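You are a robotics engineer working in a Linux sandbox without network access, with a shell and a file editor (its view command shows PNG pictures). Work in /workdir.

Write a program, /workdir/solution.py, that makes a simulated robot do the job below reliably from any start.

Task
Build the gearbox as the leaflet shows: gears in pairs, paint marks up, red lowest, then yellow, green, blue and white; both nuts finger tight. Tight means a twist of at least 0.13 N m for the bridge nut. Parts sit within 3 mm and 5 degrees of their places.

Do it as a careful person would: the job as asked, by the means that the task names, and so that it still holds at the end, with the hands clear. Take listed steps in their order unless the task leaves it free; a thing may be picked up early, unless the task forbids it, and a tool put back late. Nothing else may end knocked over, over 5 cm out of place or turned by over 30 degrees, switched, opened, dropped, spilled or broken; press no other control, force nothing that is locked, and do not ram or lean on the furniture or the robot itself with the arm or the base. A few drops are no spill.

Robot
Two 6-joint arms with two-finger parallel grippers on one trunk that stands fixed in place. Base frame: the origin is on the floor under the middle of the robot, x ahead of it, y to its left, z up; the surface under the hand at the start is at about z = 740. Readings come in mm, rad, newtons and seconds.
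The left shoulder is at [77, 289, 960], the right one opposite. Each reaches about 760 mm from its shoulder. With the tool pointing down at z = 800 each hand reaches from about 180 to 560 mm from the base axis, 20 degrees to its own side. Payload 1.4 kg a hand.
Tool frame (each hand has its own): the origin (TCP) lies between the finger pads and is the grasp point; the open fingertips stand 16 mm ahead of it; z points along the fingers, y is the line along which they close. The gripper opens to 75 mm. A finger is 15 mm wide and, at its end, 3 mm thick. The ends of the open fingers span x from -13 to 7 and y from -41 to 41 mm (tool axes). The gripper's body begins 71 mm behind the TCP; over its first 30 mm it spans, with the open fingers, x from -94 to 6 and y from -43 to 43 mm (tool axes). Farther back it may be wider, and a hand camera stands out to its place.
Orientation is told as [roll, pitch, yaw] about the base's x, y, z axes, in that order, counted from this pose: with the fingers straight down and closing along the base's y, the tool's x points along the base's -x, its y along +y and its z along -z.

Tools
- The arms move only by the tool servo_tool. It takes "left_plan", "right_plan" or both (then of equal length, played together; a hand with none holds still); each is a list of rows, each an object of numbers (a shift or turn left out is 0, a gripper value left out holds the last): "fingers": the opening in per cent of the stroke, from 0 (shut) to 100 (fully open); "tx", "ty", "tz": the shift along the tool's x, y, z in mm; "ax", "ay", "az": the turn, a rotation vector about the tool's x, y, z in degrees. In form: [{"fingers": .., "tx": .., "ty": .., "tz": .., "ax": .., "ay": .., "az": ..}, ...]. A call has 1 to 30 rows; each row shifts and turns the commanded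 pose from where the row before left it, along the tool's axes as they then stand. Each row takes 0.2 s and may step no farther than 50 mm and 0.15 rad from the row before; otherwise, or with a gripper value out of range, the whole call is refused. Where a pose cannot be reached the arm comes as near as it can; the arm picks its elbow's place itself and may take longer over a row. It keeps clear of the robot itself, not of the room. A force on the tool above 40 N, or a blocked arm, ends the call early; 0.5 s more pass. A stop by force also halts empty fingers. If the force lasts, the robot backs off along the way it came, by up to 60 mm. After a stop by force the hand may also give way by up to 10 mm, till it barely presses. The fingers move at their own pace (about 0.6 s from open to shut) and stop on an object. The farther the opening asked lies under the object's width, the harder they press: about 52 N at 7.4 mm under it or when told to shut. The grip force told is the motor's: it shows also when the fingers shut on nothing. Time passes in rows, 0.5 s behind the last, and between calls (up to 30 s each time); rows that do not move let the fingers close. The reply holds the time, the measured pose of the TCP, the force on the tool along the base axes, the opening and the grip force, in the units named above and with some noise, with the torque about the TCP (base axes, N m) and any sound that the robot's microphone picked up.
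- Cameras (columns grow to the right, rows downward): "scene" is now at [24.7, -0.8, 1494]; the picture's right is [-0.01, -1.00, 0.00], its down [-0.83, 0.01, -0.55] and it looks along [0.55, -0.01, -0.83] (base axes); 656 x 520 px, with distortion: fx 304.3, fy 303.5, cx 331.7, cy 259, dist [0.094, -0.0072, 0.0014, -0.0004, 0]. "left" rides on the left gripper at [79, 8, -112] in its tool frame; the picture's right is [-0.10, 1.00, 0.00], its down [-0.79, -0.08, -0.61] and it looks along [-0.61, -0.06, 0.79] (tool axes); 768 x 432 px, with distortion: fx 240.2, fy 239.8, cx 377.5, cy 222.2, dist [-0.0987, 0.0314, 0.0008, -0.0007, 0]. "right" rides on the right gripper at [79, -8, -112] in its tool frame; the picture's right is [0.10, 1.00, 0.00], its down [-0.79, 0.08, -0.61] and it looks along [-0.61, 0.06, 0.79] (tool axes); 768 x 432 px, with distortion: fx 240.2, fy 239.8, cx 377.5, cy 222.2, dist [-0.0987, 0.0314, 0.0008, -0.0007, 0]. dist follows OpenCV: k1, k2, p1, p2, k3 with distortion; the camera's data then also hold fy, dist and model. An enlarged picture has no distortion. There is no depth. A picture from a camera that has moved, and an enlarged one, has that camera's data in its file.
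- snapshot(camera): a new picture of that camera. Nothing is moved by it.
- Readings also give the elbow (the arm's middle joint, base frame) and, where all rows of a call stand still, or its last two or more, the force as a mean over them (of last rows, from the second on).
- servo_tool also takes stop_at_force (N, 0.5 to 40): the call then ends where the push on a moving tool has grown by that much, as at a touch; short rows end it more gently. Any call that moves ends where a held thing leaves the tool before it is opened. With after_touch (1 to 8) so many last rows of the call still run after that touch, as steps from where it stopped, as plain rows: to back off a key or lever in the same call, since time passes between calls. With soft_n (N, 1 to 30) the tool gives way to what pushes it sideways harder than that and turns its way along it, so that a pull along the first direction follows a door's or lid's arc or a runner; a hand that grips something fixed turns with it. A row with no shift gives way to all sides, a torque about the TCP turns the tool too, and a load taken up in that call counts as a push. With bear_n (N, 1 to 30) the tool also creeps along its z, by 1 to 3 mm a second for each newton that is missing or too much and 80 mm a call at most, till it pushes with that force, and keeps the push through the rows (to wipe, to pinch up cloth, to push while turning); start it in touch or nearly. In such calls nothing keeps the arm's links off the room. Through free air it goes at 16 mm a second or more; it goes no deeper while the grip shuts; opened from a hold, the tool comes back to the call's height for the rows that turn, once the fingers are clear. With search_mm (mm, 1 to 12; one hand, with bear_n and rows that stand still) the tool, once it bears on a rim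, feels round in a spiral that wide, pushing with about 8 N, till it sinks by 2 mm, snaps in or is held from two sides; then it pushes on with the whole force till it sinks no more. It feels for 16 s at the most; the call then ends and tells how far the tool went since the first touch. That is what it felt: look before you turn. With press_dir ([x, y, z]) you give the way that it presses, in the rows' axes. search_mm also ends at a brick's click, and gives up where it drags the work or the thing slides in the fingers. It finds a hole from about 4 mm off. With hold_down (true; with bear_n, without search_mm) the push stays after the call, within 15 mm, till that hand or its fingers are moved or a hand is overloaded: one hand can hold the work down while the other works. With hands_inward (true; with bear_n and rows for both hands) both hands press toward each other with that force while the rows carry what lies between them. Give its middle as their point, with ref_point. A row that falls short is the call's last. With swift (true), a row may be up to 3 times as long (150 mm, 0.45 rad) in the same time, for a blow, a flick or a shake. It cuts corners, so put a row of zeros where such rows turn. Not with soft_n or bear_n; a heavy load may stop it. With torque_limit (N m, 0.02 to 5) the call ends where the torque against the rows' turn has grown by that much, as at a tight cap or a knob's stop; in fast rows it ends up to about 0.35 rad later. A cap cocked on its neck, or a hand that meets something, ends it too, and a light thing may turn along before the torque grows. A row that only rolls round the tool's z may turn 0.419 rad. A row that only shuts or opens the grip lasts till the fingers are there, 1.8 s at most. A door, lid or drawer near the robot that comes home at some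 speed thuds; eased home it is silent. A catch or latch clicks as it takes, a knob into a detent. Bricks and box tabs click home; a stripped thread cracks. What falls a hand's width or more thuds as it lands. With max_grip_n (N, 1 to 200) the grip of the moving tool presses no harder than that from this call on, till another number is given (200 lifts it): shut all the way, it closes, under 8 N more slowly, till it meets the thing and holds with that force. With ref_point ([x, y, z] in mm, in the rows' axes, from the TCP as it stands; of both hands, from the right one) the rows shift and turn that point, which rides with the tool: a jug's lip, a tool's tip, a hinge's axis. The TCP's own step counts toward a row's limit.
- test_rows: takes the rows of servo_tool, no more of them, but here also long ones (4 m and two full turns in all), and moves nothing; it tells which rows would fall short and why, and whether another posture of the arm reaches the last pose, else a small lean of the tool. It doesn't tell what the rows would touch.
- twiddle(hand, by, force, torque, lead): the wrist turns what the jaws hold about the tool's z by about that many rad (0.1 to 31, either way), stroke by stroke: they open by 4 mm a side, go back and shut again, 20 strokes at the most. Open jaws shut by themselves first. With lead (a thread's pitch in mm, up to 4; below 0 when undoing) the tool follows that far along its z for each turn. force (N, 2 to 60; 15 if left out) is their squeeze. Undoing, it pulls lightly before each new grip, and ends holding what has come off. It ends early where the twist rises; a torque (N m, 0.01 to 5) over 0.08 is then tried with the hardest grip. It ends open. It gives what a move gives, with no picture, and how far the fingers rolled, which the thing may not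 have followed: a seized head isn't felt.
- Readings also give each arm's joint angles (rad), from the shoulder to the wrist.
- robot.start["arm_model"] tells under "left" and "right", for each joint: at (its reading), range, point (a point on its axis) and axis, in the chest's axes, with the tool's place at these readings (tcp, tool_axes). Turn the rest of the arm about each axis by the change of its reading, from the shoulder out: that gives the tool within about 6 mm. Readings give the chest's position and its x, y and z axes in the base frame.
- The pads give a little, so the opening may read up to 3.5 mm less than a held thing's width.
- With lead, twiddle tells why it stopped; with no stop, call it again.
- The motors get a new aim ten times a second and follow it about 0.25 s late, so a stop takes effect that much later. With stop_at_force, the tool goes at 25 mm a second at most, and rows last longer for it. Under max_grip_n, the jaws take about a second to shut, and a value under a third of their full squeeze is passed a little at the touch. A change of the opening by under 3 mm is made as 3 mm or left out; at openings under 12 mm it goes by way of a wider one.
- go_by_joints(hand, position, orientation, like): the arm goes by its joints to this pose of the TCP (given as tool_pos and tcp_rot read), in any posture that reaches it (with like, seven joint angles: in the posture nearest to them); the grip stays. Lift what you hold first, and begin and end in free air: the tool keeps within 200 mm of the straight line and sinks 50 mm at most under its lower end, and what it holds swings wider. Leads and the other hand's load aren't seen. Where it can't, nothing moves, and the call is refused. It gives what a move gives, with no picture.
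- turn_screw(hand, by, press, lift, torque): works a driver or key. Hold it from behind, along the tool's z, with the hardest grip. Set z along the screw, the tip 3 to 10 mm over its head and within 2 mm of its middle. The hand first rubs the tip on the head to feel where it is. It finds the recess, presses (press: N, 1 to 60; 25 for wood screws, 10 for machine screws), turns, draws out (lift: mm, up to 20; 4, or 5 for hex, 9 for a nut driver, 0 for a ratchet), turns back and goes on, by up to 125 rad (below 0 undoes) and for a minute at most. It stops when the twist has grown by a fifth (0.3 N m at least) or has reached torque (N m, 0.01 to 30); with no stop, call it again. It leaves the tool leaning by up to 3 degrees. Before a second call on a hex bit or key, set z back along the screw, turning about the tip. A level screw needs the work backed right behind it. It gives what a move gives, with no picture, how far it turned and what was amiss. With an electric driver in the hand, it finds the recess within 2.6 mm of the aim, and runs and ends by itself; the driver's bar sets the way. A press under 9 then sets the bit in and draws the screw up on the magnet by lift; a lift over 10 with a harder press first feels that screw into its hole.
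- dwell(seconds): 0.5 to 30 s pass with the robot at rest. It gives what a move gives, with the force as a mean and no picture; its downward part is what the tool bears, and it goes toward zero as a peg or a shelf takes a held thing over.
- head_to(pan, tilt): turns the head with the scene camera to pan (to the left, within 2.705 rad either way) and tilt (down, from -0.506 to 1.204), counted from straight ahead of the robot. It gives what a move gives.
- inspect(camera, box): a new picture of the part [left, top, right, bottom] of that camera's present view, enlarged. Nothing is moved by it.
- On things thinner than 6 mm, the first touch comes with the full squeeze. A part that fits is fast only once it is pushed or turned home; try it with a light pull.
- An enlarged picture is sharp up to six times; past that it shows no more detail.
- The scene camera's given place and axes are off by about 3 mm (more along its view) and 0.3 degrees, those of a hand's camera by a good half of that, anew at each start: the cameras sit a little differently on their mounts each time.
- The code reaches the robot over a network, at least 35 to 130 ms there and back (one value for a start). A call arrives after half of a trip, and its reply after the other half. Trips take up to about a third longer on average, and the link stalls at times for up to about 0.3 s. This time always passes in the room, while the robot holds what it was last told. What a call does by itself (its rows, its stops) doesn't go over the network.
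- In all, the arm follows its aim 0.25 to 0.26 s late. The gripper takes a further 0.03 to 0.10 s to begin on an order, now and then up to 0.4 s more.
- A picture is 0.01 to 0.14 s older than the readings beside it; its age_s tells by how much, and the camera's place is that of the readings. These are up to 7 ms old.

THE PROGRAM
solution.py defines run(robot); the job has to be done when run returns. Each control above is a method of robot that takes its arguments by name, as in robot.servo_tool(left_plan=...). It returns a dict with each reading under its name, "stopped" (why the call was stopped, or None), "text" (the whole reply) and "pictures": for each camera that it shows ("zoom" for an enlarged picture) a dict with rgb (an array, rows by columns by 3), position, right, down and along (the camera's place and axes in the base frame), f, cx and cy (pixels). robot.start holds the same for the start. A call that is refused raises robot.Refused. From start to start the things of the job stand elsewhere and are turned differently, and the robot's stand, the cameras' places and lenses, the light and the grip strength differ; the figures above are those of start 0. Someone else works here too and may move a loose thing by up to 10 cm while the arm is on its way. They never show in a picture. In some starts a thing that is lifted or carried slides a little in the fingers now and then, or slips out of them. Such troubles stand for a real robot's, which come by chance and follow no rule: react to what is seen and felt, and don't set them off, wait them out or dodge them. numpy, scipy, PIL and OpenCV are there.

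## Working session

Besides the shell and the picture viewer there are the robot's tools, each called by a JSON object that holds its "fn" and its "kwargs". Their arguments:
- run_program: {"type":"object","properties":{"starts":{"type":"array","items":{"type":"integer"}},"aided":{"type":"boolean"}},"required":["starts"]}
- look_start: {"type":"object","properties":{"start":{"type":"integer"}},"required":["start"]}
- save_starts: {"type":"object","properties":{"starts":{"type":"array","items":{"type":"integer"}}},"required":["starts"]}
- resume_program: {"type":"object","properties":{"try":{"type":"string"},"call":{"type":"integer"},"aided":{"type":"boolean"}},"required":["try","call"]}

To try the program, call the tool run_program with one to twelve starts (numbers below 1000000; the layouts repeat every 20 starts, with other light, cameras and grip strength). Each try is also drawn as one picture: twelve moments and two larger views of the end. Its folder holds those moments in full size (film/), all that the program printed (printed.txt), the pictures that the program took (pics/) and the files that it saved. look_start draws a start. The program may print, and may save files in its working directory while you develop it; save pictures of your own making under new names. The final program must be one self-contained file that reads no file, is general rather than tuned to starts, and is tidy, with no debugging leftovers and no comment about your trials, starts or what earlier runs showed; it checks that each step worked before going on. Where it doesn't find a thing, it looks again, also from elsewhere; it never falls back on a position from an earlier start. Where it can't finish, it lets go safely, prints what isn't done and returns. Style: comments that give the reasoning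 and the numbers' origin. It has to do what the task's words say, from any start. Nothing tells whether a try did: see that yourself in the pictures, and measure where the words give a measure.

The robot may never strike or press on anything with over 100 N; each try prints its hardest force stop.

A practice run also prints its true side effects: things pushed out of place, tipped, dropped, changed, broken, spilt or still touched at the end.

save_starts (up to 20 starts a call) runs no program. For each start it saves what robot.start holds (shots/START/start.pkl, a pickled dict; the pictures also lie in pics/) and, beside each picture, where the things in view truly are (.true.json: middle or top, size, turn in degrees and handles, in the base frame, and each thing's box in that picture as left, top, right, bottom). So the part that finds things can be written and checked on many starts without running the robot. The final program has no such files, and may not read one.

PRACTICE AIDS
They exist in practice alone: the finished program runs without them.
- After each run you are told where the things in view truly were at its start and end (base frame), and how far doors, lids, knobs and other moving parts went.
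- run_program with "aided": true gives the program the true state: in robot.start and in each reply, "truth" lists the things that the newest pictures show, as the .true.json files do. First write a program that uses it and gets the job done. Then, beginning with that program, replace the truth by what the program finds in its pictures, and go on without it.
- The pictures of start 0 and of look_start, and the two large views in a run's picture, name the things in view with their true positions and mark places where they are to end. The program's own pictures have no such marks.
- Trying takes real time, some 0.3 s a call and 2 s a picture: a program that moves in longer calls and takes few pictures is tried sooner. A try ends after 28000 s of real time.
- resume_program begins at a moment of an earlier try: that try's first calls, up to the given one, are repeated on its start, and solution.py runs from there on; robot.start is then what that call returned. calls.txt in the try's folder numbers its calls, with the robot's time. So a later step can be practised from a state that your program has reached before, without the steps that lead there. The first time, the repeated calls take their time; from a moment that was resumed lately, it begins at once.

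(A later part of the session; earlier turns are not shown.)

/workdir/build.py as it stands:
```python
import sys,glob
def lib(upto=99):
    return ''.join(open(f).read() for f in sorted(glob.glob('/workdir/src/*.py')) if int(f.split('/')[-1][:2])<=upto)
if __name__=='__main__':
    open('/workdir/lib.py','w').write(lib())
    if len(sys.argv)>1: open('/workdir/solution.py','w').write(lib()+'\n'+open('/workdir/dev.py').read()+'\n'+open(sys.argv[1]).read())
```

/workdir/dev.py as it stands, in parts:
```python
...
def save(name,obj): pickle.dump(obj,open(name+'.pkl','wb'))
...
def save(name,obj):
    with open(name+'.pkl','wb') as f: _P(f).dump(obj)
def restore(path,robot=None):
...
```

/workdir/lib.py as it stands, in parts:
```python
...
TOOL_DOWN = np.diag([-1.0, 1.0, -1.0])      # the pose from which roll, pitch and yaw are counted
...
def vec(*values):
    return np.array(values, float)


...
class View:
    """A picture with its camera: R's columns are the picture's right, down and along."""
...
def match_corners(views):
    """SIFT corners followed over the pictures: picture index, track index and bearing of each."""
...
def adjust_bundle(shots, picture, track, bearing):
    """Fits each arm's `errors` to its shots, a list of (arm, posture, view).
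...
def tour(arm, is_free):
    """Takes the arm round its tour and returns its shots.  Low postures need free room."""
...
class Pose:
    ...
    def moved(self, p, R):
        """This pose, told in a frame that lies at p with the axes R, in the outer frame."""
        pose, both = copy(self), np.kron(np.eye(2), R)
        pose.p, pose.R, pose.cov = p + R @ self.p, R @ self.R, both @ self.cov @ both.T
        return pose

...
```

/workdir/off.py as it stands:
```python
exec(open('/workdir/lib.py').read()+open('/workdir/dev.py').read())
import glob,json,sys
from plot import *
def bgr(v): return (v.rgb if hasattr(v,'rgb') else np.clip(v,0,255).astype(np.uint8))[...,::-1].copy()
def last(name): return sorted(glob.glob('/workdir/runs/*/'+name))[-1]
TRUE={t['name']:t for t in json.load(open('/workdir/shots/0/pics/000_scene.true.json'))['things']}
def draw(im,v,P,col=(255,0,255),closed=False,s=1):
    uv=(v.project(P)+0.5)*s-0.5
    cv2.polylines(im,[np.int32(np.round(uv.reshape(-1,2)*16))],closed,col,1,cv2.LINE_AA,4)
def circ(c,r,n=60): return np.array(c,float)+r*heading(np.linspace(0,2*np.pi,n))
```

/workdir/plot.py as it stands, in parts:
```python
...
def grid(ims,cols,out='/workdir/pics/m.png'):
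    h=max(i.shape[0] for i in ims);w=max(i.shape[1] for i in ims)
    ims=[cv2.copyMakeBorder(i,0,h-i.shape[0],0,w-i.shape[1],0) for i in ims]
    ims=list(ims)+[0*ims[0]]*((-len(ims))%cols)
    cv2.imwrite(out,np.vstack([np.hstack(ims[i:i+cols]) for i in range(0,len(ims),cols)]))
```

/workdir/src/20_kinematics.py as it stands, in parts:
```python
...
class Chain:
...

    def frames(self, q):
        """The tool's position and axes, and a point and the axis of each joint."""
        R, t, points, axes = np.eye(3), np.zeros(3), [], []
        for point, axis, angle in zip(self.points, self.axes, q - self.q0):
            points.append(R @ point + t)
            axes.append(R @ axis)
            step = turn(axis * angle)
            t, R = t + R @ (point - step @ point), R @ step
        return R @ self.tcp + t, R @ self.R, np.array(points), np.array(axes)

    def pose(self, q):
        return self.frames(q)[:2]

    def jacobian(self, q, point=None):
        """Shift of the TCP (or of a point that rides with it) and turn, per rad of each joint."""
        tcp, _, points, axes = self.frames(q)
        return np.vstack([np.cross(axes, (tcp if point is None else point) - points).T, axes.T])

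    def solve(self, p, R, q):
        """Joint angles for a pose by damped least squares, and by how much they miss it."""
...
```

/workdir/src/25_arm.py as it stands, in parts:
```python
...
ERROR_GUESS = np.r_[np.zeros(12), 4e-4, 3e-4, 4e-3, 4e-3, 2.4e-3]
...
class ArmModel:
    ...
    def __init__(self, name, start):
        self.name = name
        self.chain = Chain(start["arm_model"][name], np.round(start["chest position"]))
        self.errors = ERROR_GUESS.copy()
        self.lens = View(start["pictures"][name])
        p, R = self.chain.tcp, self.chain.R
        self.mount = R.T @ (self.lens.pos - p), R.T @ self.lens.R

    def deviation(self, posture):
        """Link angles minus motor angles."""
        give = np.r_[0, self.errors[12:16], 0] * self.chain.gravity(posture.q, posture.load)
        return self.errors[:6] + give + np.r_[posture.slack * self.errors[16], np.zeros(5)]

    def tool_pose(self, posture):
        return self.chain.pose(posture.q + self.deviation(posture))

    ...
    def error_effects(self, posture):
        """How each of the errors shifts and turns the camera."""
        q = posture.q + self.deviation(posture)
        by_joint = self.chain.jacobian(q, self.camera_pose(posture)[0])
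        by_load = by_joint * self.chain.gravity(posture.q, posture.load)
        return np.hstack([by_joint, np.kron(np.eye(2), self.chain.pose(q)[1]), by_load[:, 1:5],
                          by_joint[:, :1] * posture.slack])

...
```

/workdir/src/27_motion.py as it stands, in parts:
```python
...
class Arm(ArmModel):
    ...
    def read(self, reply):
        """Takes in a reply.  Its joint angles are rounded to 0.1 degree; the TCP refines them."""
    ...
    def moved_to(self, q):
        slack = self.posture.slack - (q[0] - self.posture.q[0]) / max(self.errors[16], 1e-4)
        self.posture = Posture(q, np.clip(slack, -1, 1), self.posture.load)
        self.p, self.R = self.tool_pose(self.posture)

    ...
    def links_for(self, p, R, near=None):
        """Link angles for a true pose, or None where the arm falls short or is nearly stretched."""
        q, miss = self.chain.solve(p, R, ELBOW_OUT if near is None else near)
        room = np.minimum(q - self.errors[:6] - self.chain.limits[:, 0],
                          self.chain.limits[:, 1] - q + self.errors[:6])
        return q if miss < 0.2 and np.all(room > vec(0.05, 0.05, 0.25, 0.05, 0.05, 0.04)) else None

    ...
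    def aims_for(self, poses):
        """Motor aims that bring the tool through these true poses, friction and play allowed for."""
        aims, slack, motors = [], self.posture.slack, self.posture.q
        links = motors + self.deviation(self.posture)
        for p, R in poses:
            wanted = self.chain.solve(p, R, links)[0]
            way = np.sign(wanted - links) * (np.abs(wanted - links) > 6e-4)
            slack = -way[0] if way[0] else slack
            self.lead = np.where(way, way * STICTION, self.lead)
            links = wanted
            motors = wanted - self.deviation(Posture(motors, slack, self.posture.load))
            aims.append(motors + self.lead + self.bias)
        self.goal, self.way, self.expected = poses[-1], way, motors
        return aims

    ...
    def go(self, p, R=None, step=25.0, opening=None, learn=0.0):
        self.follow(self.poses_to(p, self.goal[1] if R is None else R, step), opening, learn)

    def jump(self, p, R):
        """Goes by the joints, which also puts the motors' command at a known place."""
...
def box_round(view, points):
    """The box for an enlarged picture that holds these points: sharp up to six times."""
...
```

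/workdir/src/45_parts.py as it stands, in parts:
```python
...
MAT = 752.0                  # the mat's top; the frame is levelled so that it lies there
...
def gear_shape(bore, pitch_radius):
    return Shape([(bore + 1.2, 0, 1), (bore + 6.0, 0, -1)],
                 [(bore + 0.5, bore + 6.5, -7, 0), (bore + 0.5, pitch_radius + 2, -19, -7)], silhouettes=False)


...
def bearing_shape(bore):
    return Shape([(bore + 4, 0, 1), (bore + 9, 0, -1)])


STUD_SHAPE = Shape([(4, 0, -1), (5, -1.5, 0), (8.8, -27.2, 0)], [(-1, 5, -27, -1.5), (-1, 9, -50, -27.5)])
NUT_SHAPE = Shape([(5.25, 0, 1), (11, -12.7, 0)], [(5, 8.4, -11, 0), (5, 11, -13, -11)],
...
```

View /workdir/pics/m.png

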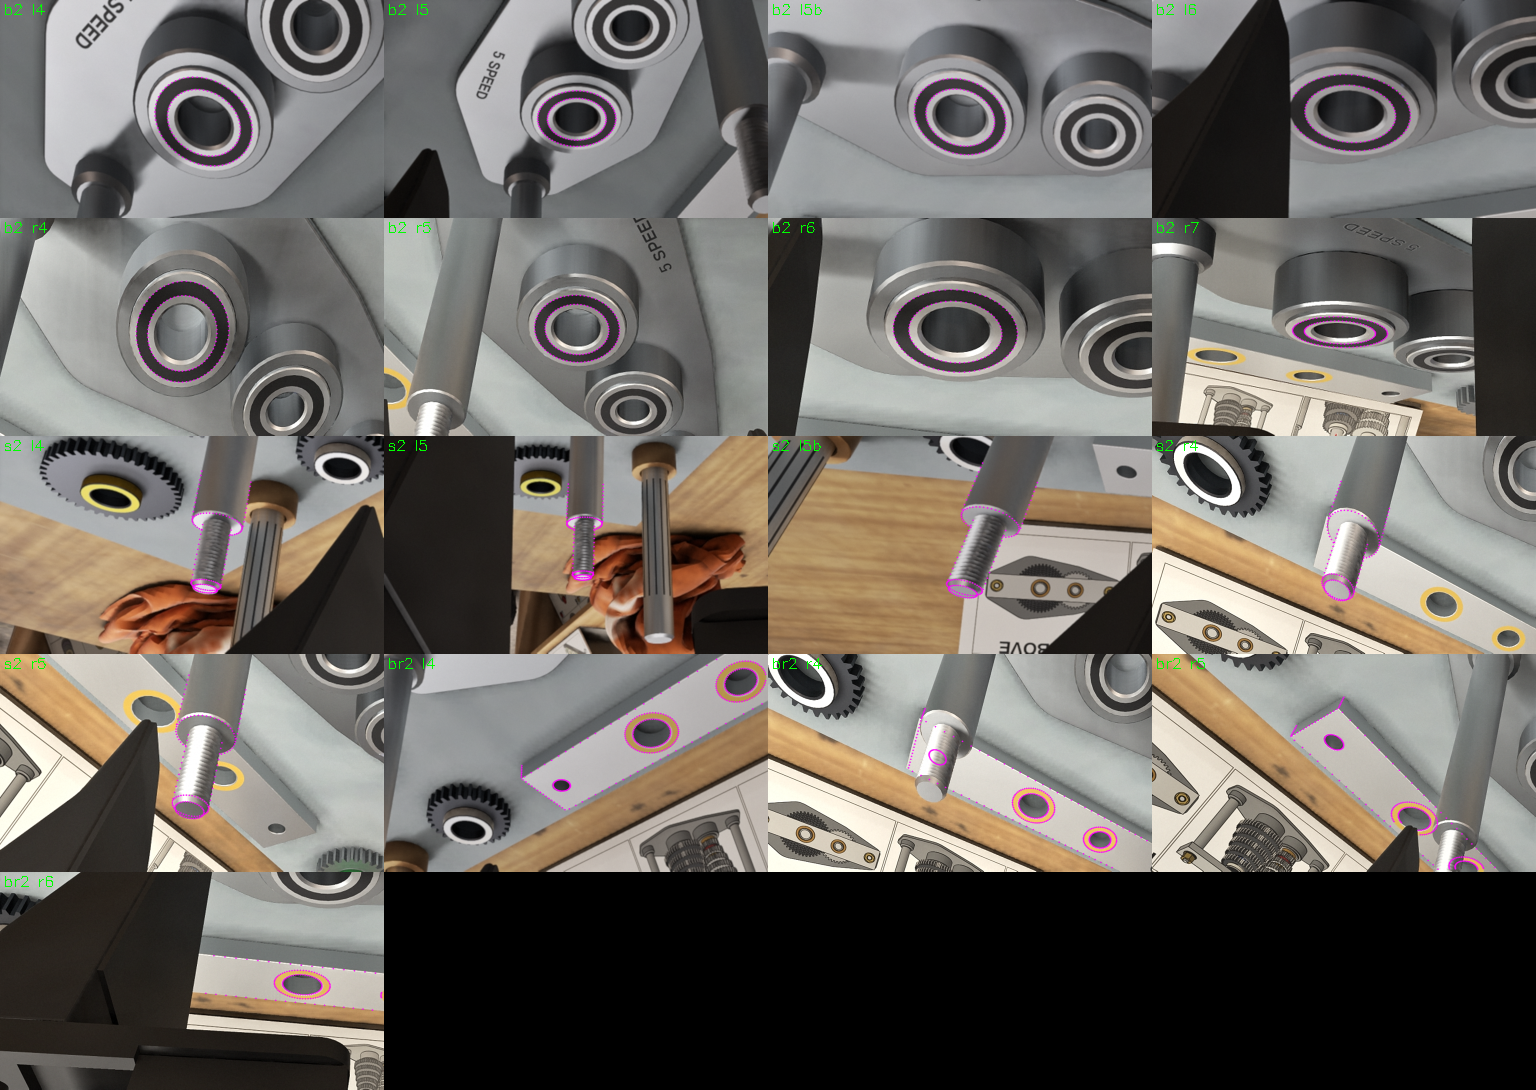

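```bash
cd /workdir && python - <<'E'
s=open('src/20_kinematics.py').read()
s=s.replace('''    def frames(self, q):''','''    def moved(self, shift, R):
        """The same chain, turned about the origin and shifted."""
        chain = copy(self)
        chain.points, chain.axes = shift + self.points @ R.T, self.axes @ R.T
        chain.tcp, chain.R = shift + R @ self.tcp, R @ self.R
        return chain

    def frames(self, q):''')
open('src/20_kinematics.py','w').write(s)
s=open('src/25_arm.py').read()
s=s.replace('''        self.errors = ERROR_GUESS.copy()
''','''        self.links = self.chain      # `chain` is what the robot reckons with, `links` the true one
        self.errors = ERROR_GUESS.copy()
''').replace('return self.chain.pose(posture.q + self.deviation(posture))','return self.links.pose(posture.q + self.deviation(posture))')
s=s.replace('by_joint = self.chain.jacobian(q,','by_joint = self.links.jacobian(q,').replace('self.chain.pose(q)[1]), by_load','self.links.pose(q)[1]), by_load')
open('src/25_arm.py','w').write(s)
s=open('src/27_motion.py').read()
s=s.replace('q, miss = self.chain.solve(p, R, ELBOW','q, miss = self.links.solve(p, R, ELBOW').replace('wanted = self.chain.solve(p, R, links)[0]','wanted = self.links.solve(p, R, links)[0]')
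open('src/27_motion.py','w').write(s)
s=open('src/45_parts.py').read()
s=s.replace('(bore + 1.2, 0, 1), (bore + 6.0','(bore + 1.5, 0, 1), (bore + 6.0').replace('(bore + 4, 0, 1), (bore + 9, 0, -1)','(bore + 4.05, 0, 1), (bore + 8.95, 0, -1)').replace('(5, -1.5, 0), (8.8, -27.2, 0)','(5, -1.8, 0), (8.7, -27, 0)')
open('src/45_parts.py','w').write(s)
E
cat > e6.py <<'E'
def scene_tiles(robot):
    lens=View(robot.head_to(pan=0.0,tilt=1.0)['pictures'].get('scene') or robot.snapshot(camera='scene')['pictures']['scene'])
    tiles=[]
    for x0,x1 in ((280,470),(470,660)):
        for y0,y1 in ((-450,-150),(-150,150),(150,450)):
            pts=np.array(list(product((x0-25,x1+25),(y0-25,y1+25),(MAT,MAT+(160 if x0>400 else 40)))))
            tiles.append((View(robot.inspect(camera='scene',box=box_round(lens,pts))['pictures']['zoom']),(x0,x1,y0,y1)))
    return tiles
def run(robot):
    arms=[Arm(robot,h) for h in ('left','right')];L,Rr=arms
    park=lambda a: a.go(vec(270,a.side*450,1000),TOOL_DOWN,step=35)
    for a in arms: a.jump(vec(270,a.side*450,1000),TOOL_DOWN)
    tiles=scene_tiles(robot)
    shots=[]
    for a in arms: shots+=tour(a,lambda p:True);park(a)
    m=match_corners([x[2] for x in shots])
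    e=adjust_bundle(shots,*m);print(len(m[0]),'%.2f'%e)
    for k,a in enumerate(arms):
        x=a.errors;print(np.degrees(x[:6]))
        a.moved_to(a.posture.q);a.goal=(a.p,a.R)
    robot.dwell(seconds=0.5)
    save('cal',(arms,shots,tiles,adjust_bundle.dev))
E
python build.py e6.py
```

```text
(no output)
```

{"fn": "run_program", "kwargs": {"starts": [1,5,10,14]}}

```text
start 1: the program ran to its end; ended at 83 s after 69 calls; force stops 0; side effects: none; picture: runs/012_start1/film.png
truly, at the start (base frame, mm): thin gear shaft middle [590.0, 225.0, 829.0], turned -90.0 degrees; small thrust collar middle [360.0, 65.0, 756.0], turned -90.0 degrees; red marked bright gear middle [495.0, 240.0, 761.0], turned -90.0 degrees; yellow marked bright gear middle [375.0, 150.0, 761.0], turned -90.0 degrees; green marked bright gear middle [585.0, 150.0, 761.0], turned -90.0 degrees; blue marked bright gear middle [485.0, 160.0, 761.0], turned -90.0 degrees; white marked bright gear middle [390.0, 250.0, 761.0], turned -90.0 degrees; small shaft sleeve middle [355.0, 0.0, 758.0], turned -90.0 degrees; thick gear shaft middle [590.0, -295.0, 829.0], turned -90.0 degrees; large thrust collar middle [360.0, -125.0, 756.0], turned -90.0 degrees; red marked dark gear middle [375.0, -225.0, 761.0], turned -90.0 degrees; yellow marked dark gear middle [510.0, -355.0, 761.0], turned -90.0 degrees; green marked dark gear middle [490.0, -235.0, 761.0], turned -90.0 degrees; blue marked dark gear middle [395.0, -345.0, 761.0], turned -90.0 degrees; white marked dark gear middle [587.0, -210.0, 761.0], turned -90.0 degrees; large shaft sleeve middle [355.0, -60.0, 758.0], turned -90.0 degrees
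truly, at the end (base frame, mm): thin gear shaft middle [590.0, 225.0, 829.0], turned -90.0 degrees; small thrust collar middle [360.0, 65.0, 756.0], turned -90.0 degrees; red marked bright gear middle [495.0, 240.0, 761.0], turned -90.0 degrees; yellow marked bright gear middle [375.0, 150.0, 761.0], turned -90.0 degrees; green marked bright gear middle [585.0, 150.0, 761.0], turned -90.0 degrees; blue marked bright gear middle [485.0, 160.0, 761.0], turned -90.0 degrees; white marked bright gear middle [390.0, 250.0, 761.0], turned -90.0 degrees; small shaft sleeve middle [355.0, 0.0, 758.0], turned -90.0 degrees; thick gear shaft middle [590.0, -295.0, 829.0], turned -90.0 degrees; large thrust collar middle [360.0, -125.0, 756.0], turned -90.0 degrees; red marked dark gear middle [375.0, -225.0, 761.0], turned -90.0 degrees; yellow marked dark gear middle [510.0, -355.0, 761.0], turned -90.0 degrees; green marked dark gear middle [490.0, -235.0, 761.0], turned -90.0 degrees; blue marked dark gear middle [395.0, -345.0, 761.0], turned -90.0 degrees; white marked dark gear middle [587.0, -210.0, 761.0], turned -90.0 degrees; large shaft sleeve middle [355.0, -60.0, 758.0], turned -90.0 degrees
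3910 0.14
[ 0.43  0.11 -0.38 -2.64  1.85 -1.99]
[ 0.29  0.14 -0.2  -2.69  0.43  3.53]

start 5: the program ran to its end; ended at 83 s after 69 calls; force stops 0; side effects: none; picture: runs/012_start5/film.png
truly, at the start (base frame, mm): thin gear shaft middle [590.0, 225.0, 829.0], turned -90.0 degrees; small thrust collar middle [360.0, 65.0, 756.0], turned -90.0 degrees; red marked bright gear middle [495.0, 240.0, 761.0], turned -90.0 degrees; yellow marked bright gear middle [375.0, 150.0, 761.0], turned -90.0 degrees; green marked bright gear middle [585.0, 150.0, 761.0], turned -90.0 degrees; blue marked bright gear middle [485.0, 160.0, 761.0], turned -90.0 degrees; white marked bright gear middle [390.0, 250.0, 761.0], turned -90.0 degrees; small shaft sleeve middle [355.0, 0.0, 758.0], turned -90.0 degrees; thick gear shaft middle [590.0, -295.0, 829.0], turned -90.0 degrees; large thrust collar middle [360.0, -125.0, 756.0], turned -90.0 degrees; red marked dark gear middle [375.0, -225.0, 761.0], turned -90.0 degrees; yellow marked dark gear middle [510.0, -355.0, 761.0], turned -90.0 degrees; green marked dark gear middle [490.0, -235.0, 761.0], turned -90.0 degrees; blue marked dark gear middle [395.0, -345.0, 761.0], turned -90.0 degrees; white marked dark gear middle [587.0, -210.0, 761.0], turned -90.0 degrees; large shaft sleeve middle [355.0, -60.0, 758.0], turned -90.0 degrees
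truly, at the end (base frame, mm): thin gear shaft middle [590.0, 225.0, 829.0], turned -90.0 degrees; small thrust collar middle [360.0, 65.0, 756.0], turned -90.0 degrees; red marked bright gear middle [495.0, 240.0, 761.0], turned -90.0 degrees; yellow marked bright gear middle [375.0, 150.0, 761.0], turned -90.0 degrees; green marked bright gear middle [585.0, 150.0, 761.0], turned -90.0 degrees; blue marked bright gear middle [485.0, 160.0, 761.0], turned -90.0 degrees; white marked bright gear middle [390.0, 250.0, 761.0], turned -90.0 degrees; small shaft sleeve middle [355.0, 0.0, 758.0], turned -90.0 degrees; thick gear shaft middle [590.0, -295.0, 829.0], turned -90.0 degrees; large thrust collar middle [360.0, -125.0, 756.0], turned -90.0 degrees; red marked dark gear middle [375.0, -225.0, 761.0], turned -90.0 degrees; yellow marked dark gear middle [510.0, -355.0, 761.0], turned -90.0 degrees; green marked dark gear middle [490.0, -235.0, 761.0], turned -90.0 degrees; blue marked dark gear middle [395.0, -345.0, 761.0], turned -90.0 degrees; white marked dark gear middle [587.0, -210.0, 761.0], turned -90.0 degrees; large shaft sleeve middle [355.0, -60.0, 758.0], turned -90.0 degrees
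3020 0.14
[-1.16  0.47 -0.27  1.18 -1.07  0.55]
[ 1.08  0.06  0.4  -1.6   0.43 -1.73]

start 10: the program ran to its end; ended at 86 s after 69 calls; force stops 0; side effects: none; picture: runs/012_start10/film.png
truly, at the start (base frame, mm): thin gear shaft middle [590.0, 225.0, 829.0], turned -90.0 degrees; small thrust collar middle [360.0, 65.0, 756.0], turned -90.0 degrees; red marked bright gear middle [495.0, 240.0, 761.0], turned -90.0 degrees; yellow marked bright gear middle [375.0, 150.0, 761.0], turned -90.0 degrees; green marked bright gear middle [585.0, 150.0, 761.0], turned -90.0 degrees; blue marked bright gear middle [485.0, 160.0, 761.0], turned -90.0 degrees; white marked bright gear middle [390.0, 250.0, 761.0], turned -90.0 degrees; small shaft sleeve middle [355.0, 0.0, 758.0], turned -90.0 degrees; thick gear shaft middle [590.0, -295.0, 829.0], turned -90.0 degrees; large thrust collar middle [360.0, -125.0, 756.0], turned -90.0 degrees; red marked dark gear middle [375.0, -225.0, 761.0], turned -90.0 degrees; yellow marked dark gear middle [510.0, -355.0, 761.0], turned -90.0 degrees; green marked dark gear middle [490.0, -235.0, 761.0], turned -90.0 degrees; blue marked dark gear middle [395.0, -345.0, 761.0], turned -90.0 degrees; white marked dark gear middle [587.0, -210.0, 761.0], turned -90.0 degrees; large shaft sleeve middle [355.0, -60.0, 758.0], turned -90.0 degrees
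truly, at the end (base frame, mm): thin gear shaft middle [590.0, 225.0, 829.0], turned -90.0 degrees; small thrust collar middle [360.0, 65.0, 756.0], turned -90.0 degrees; red marked bright gear middle [495.0, 240.0, 761.0], turned -90.0 degrees; yellow marked bright gear middle [375.0, 150.0, 761.0], turned -90.0 degrees; green marked bright gear middle [585.0, 150.0, 761.0], turned -90.0 degrees; blue marked bright gear middle [485.0, 160.0, 761.0], turned -90.0 degrees; white marked bright gear middle [390.0, 250.0, 761.0], turned -90.0 degrees; small shaft sleeve middle [355.0, 0.0, 758.0], turned -90.0 degrees; thick gear shaft middle [590.0, -295.0, 829.0], turned -90.0 degrees; large thrust collar middle [360.0, -125.0, 756.0], turned -90.0 degrees; red marked dark gear middle [375.0, -225.0, 761.0], turned -90.0 degrees; yellow marked dark gear middle [510.0, -355.0, 761.0], turned -90.0 degrees; green marked dark gear middle [490.0, -235.0, 761.0], turned -90.0 degrees; blue marked dark gear middle [395.0, -345.0, 761.0], turned -90.0 degrees; white marked dark gear middle [587.0, -210.0, 761.0], turned -90.0 degrees; large shaft sleeve middle [355.0, -60.0, 758.0], turned -90.0 degrees
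4657 0.14
[ 1.35  0.67  0.1  -2.24 -0.08 -1.01]
[-1.35  0.7   0.38  0.84  0.35 -0.44]

start 14: the program ran to its end; ended at 81 s after 69 calls; force stops 0; side effects: none; picture: runs/012_start14/film.png
truly, at the start (base frame, mm): thin gear shaft middle [590.0, 225.0, 829.0], turned -90.0 degrees; small thrust collar middle [360.0, 65.0, 756.0], turned -90.0 degrees; red marked bright gear middle [495.0, 240.0, 761.0], turned -90.0 degrees; yellow marked bright gear middle [375.0, 150.0, 761.0], turned -90.0 degrees; green marked bright gear middle [585.0, 150.0, 761.0], turned -90.0 degrees; blue marked bright gear middle [485.0, 160.0, 761.0], turned -90.0 degrees; white marked bright gear middle [390.0, 250.0, 761.0], turned -90.0 degrees; small shaft sleeve middle [355.0, 0.0, 758.0], turned -90.0 degrees; thick gear shaft middle [590.0, -295.0, 829.0], turned -90.0 degrees; large thrust collar middle [360.0, -125.0, 756.0], turned -90.0 degrees; red marked dark gear middle [375.0, -225.0, 761.0], turned -90.0 degrees; yellow marked dark gear middle [510.0, -355.0, 761.0], turned -90.0 degrees; green marked dark gear middle [490.0, -235.0, 761.0], turned -90.0 degrees; blue marked dark gear middle [395.0, -345.0, 761.0], turned -90.0 degrees; white marked dark gear middle [587.0, -210.0, 761.0], turned -90.0 degrees; large shaft sleeve middle [355.0, -60.0, 758.0], turned -90.0 degrees
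truly, at the end (base frame, mm): thin gear shaft middle [590.0, 225.0, 829.0], turned -90.0 degrees; small thrust collar middle [360.0, 65.0, 756.0], turned -90.0 degrees; red marked bright gear middle [495.0, 240.0, 761.0], turned -90.0 degrees; yellow marked bright gear middle [375.0, 150.0, 761.0], turned -90.0 degrees; green marked bright gear middle [585.0, 150.0, 761.0], turned -90.0 degrees; blue marked bright gear middle [485.0, 160.0, 761.0], turned -90.0 degrees; white marked bright gear middle [390.0, 250.0, 761.0], turned -90.0 degrees; small shaft sleeve middle [355.0, 0.0, 758.0], turned -90.0 degrees; thick gear shaft middle [590.0, -295.0, 829.0], turned -90.0 degrees; large thrust collar middle [360.0, -125.0, 756.0], turned -90.0 degrees; red marked dark gear middle [375.0, -225.0, 761.0], turned -90.0 degrees; yellow marked dark gear middle [510.0, -355.0, 761.0], turned -90.0 degrees; green marked dark gear middle [490.0, -235.0, 761.0], turned -90.0 degrees; blue marked dark gear middle [395.0, -345.0, 761.0], turned -90.0 degrees; white marked dark gear middle [587.0, -210.0, 761.0], turned -90.0 degrees; large shaft sleeve middle [355.0, -60.0, 758.0], turned -90.0 degrees
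4771 0.12
[-0.8   0.48  0.11  1.88  0.21 -3.71]
[ 0.7   0.26  0.15 -0.84 -1.54 -1.76]
```

```bash
cd /workdir && python - <<'E'
exec(open('/workdir/off.py').read())
ims=[]
for s in (1,10):
    arms,shots,tiles,dev=restore(f'runs/012_start{s}/cal.pkl')
    ims+=[cv2.resize(bgr(t[0]),None,fx=0.75,fy=0.75,interpolation=cv2.INTER_AREA) for t in (tiles[5],tiles[4],tiles[3],tiles[2],tiles[1],tiles[0])][:6 if s==1 else 3]
    print([t[0].f[0] for t in tiles])
grid(ims,3)
E
```

```text
[np.float64(1244.7), np.float64(1322.9), np.float64(1240.6), np.float64(1226.7), np.float64(1344.6), np.float64(1222.8)]
[np.float64(1247.2), np.float64(1331.3), np.float64(1242.5), np.float64(1224.0), np.float64(1340.1), np.float64(1220.0)]
```

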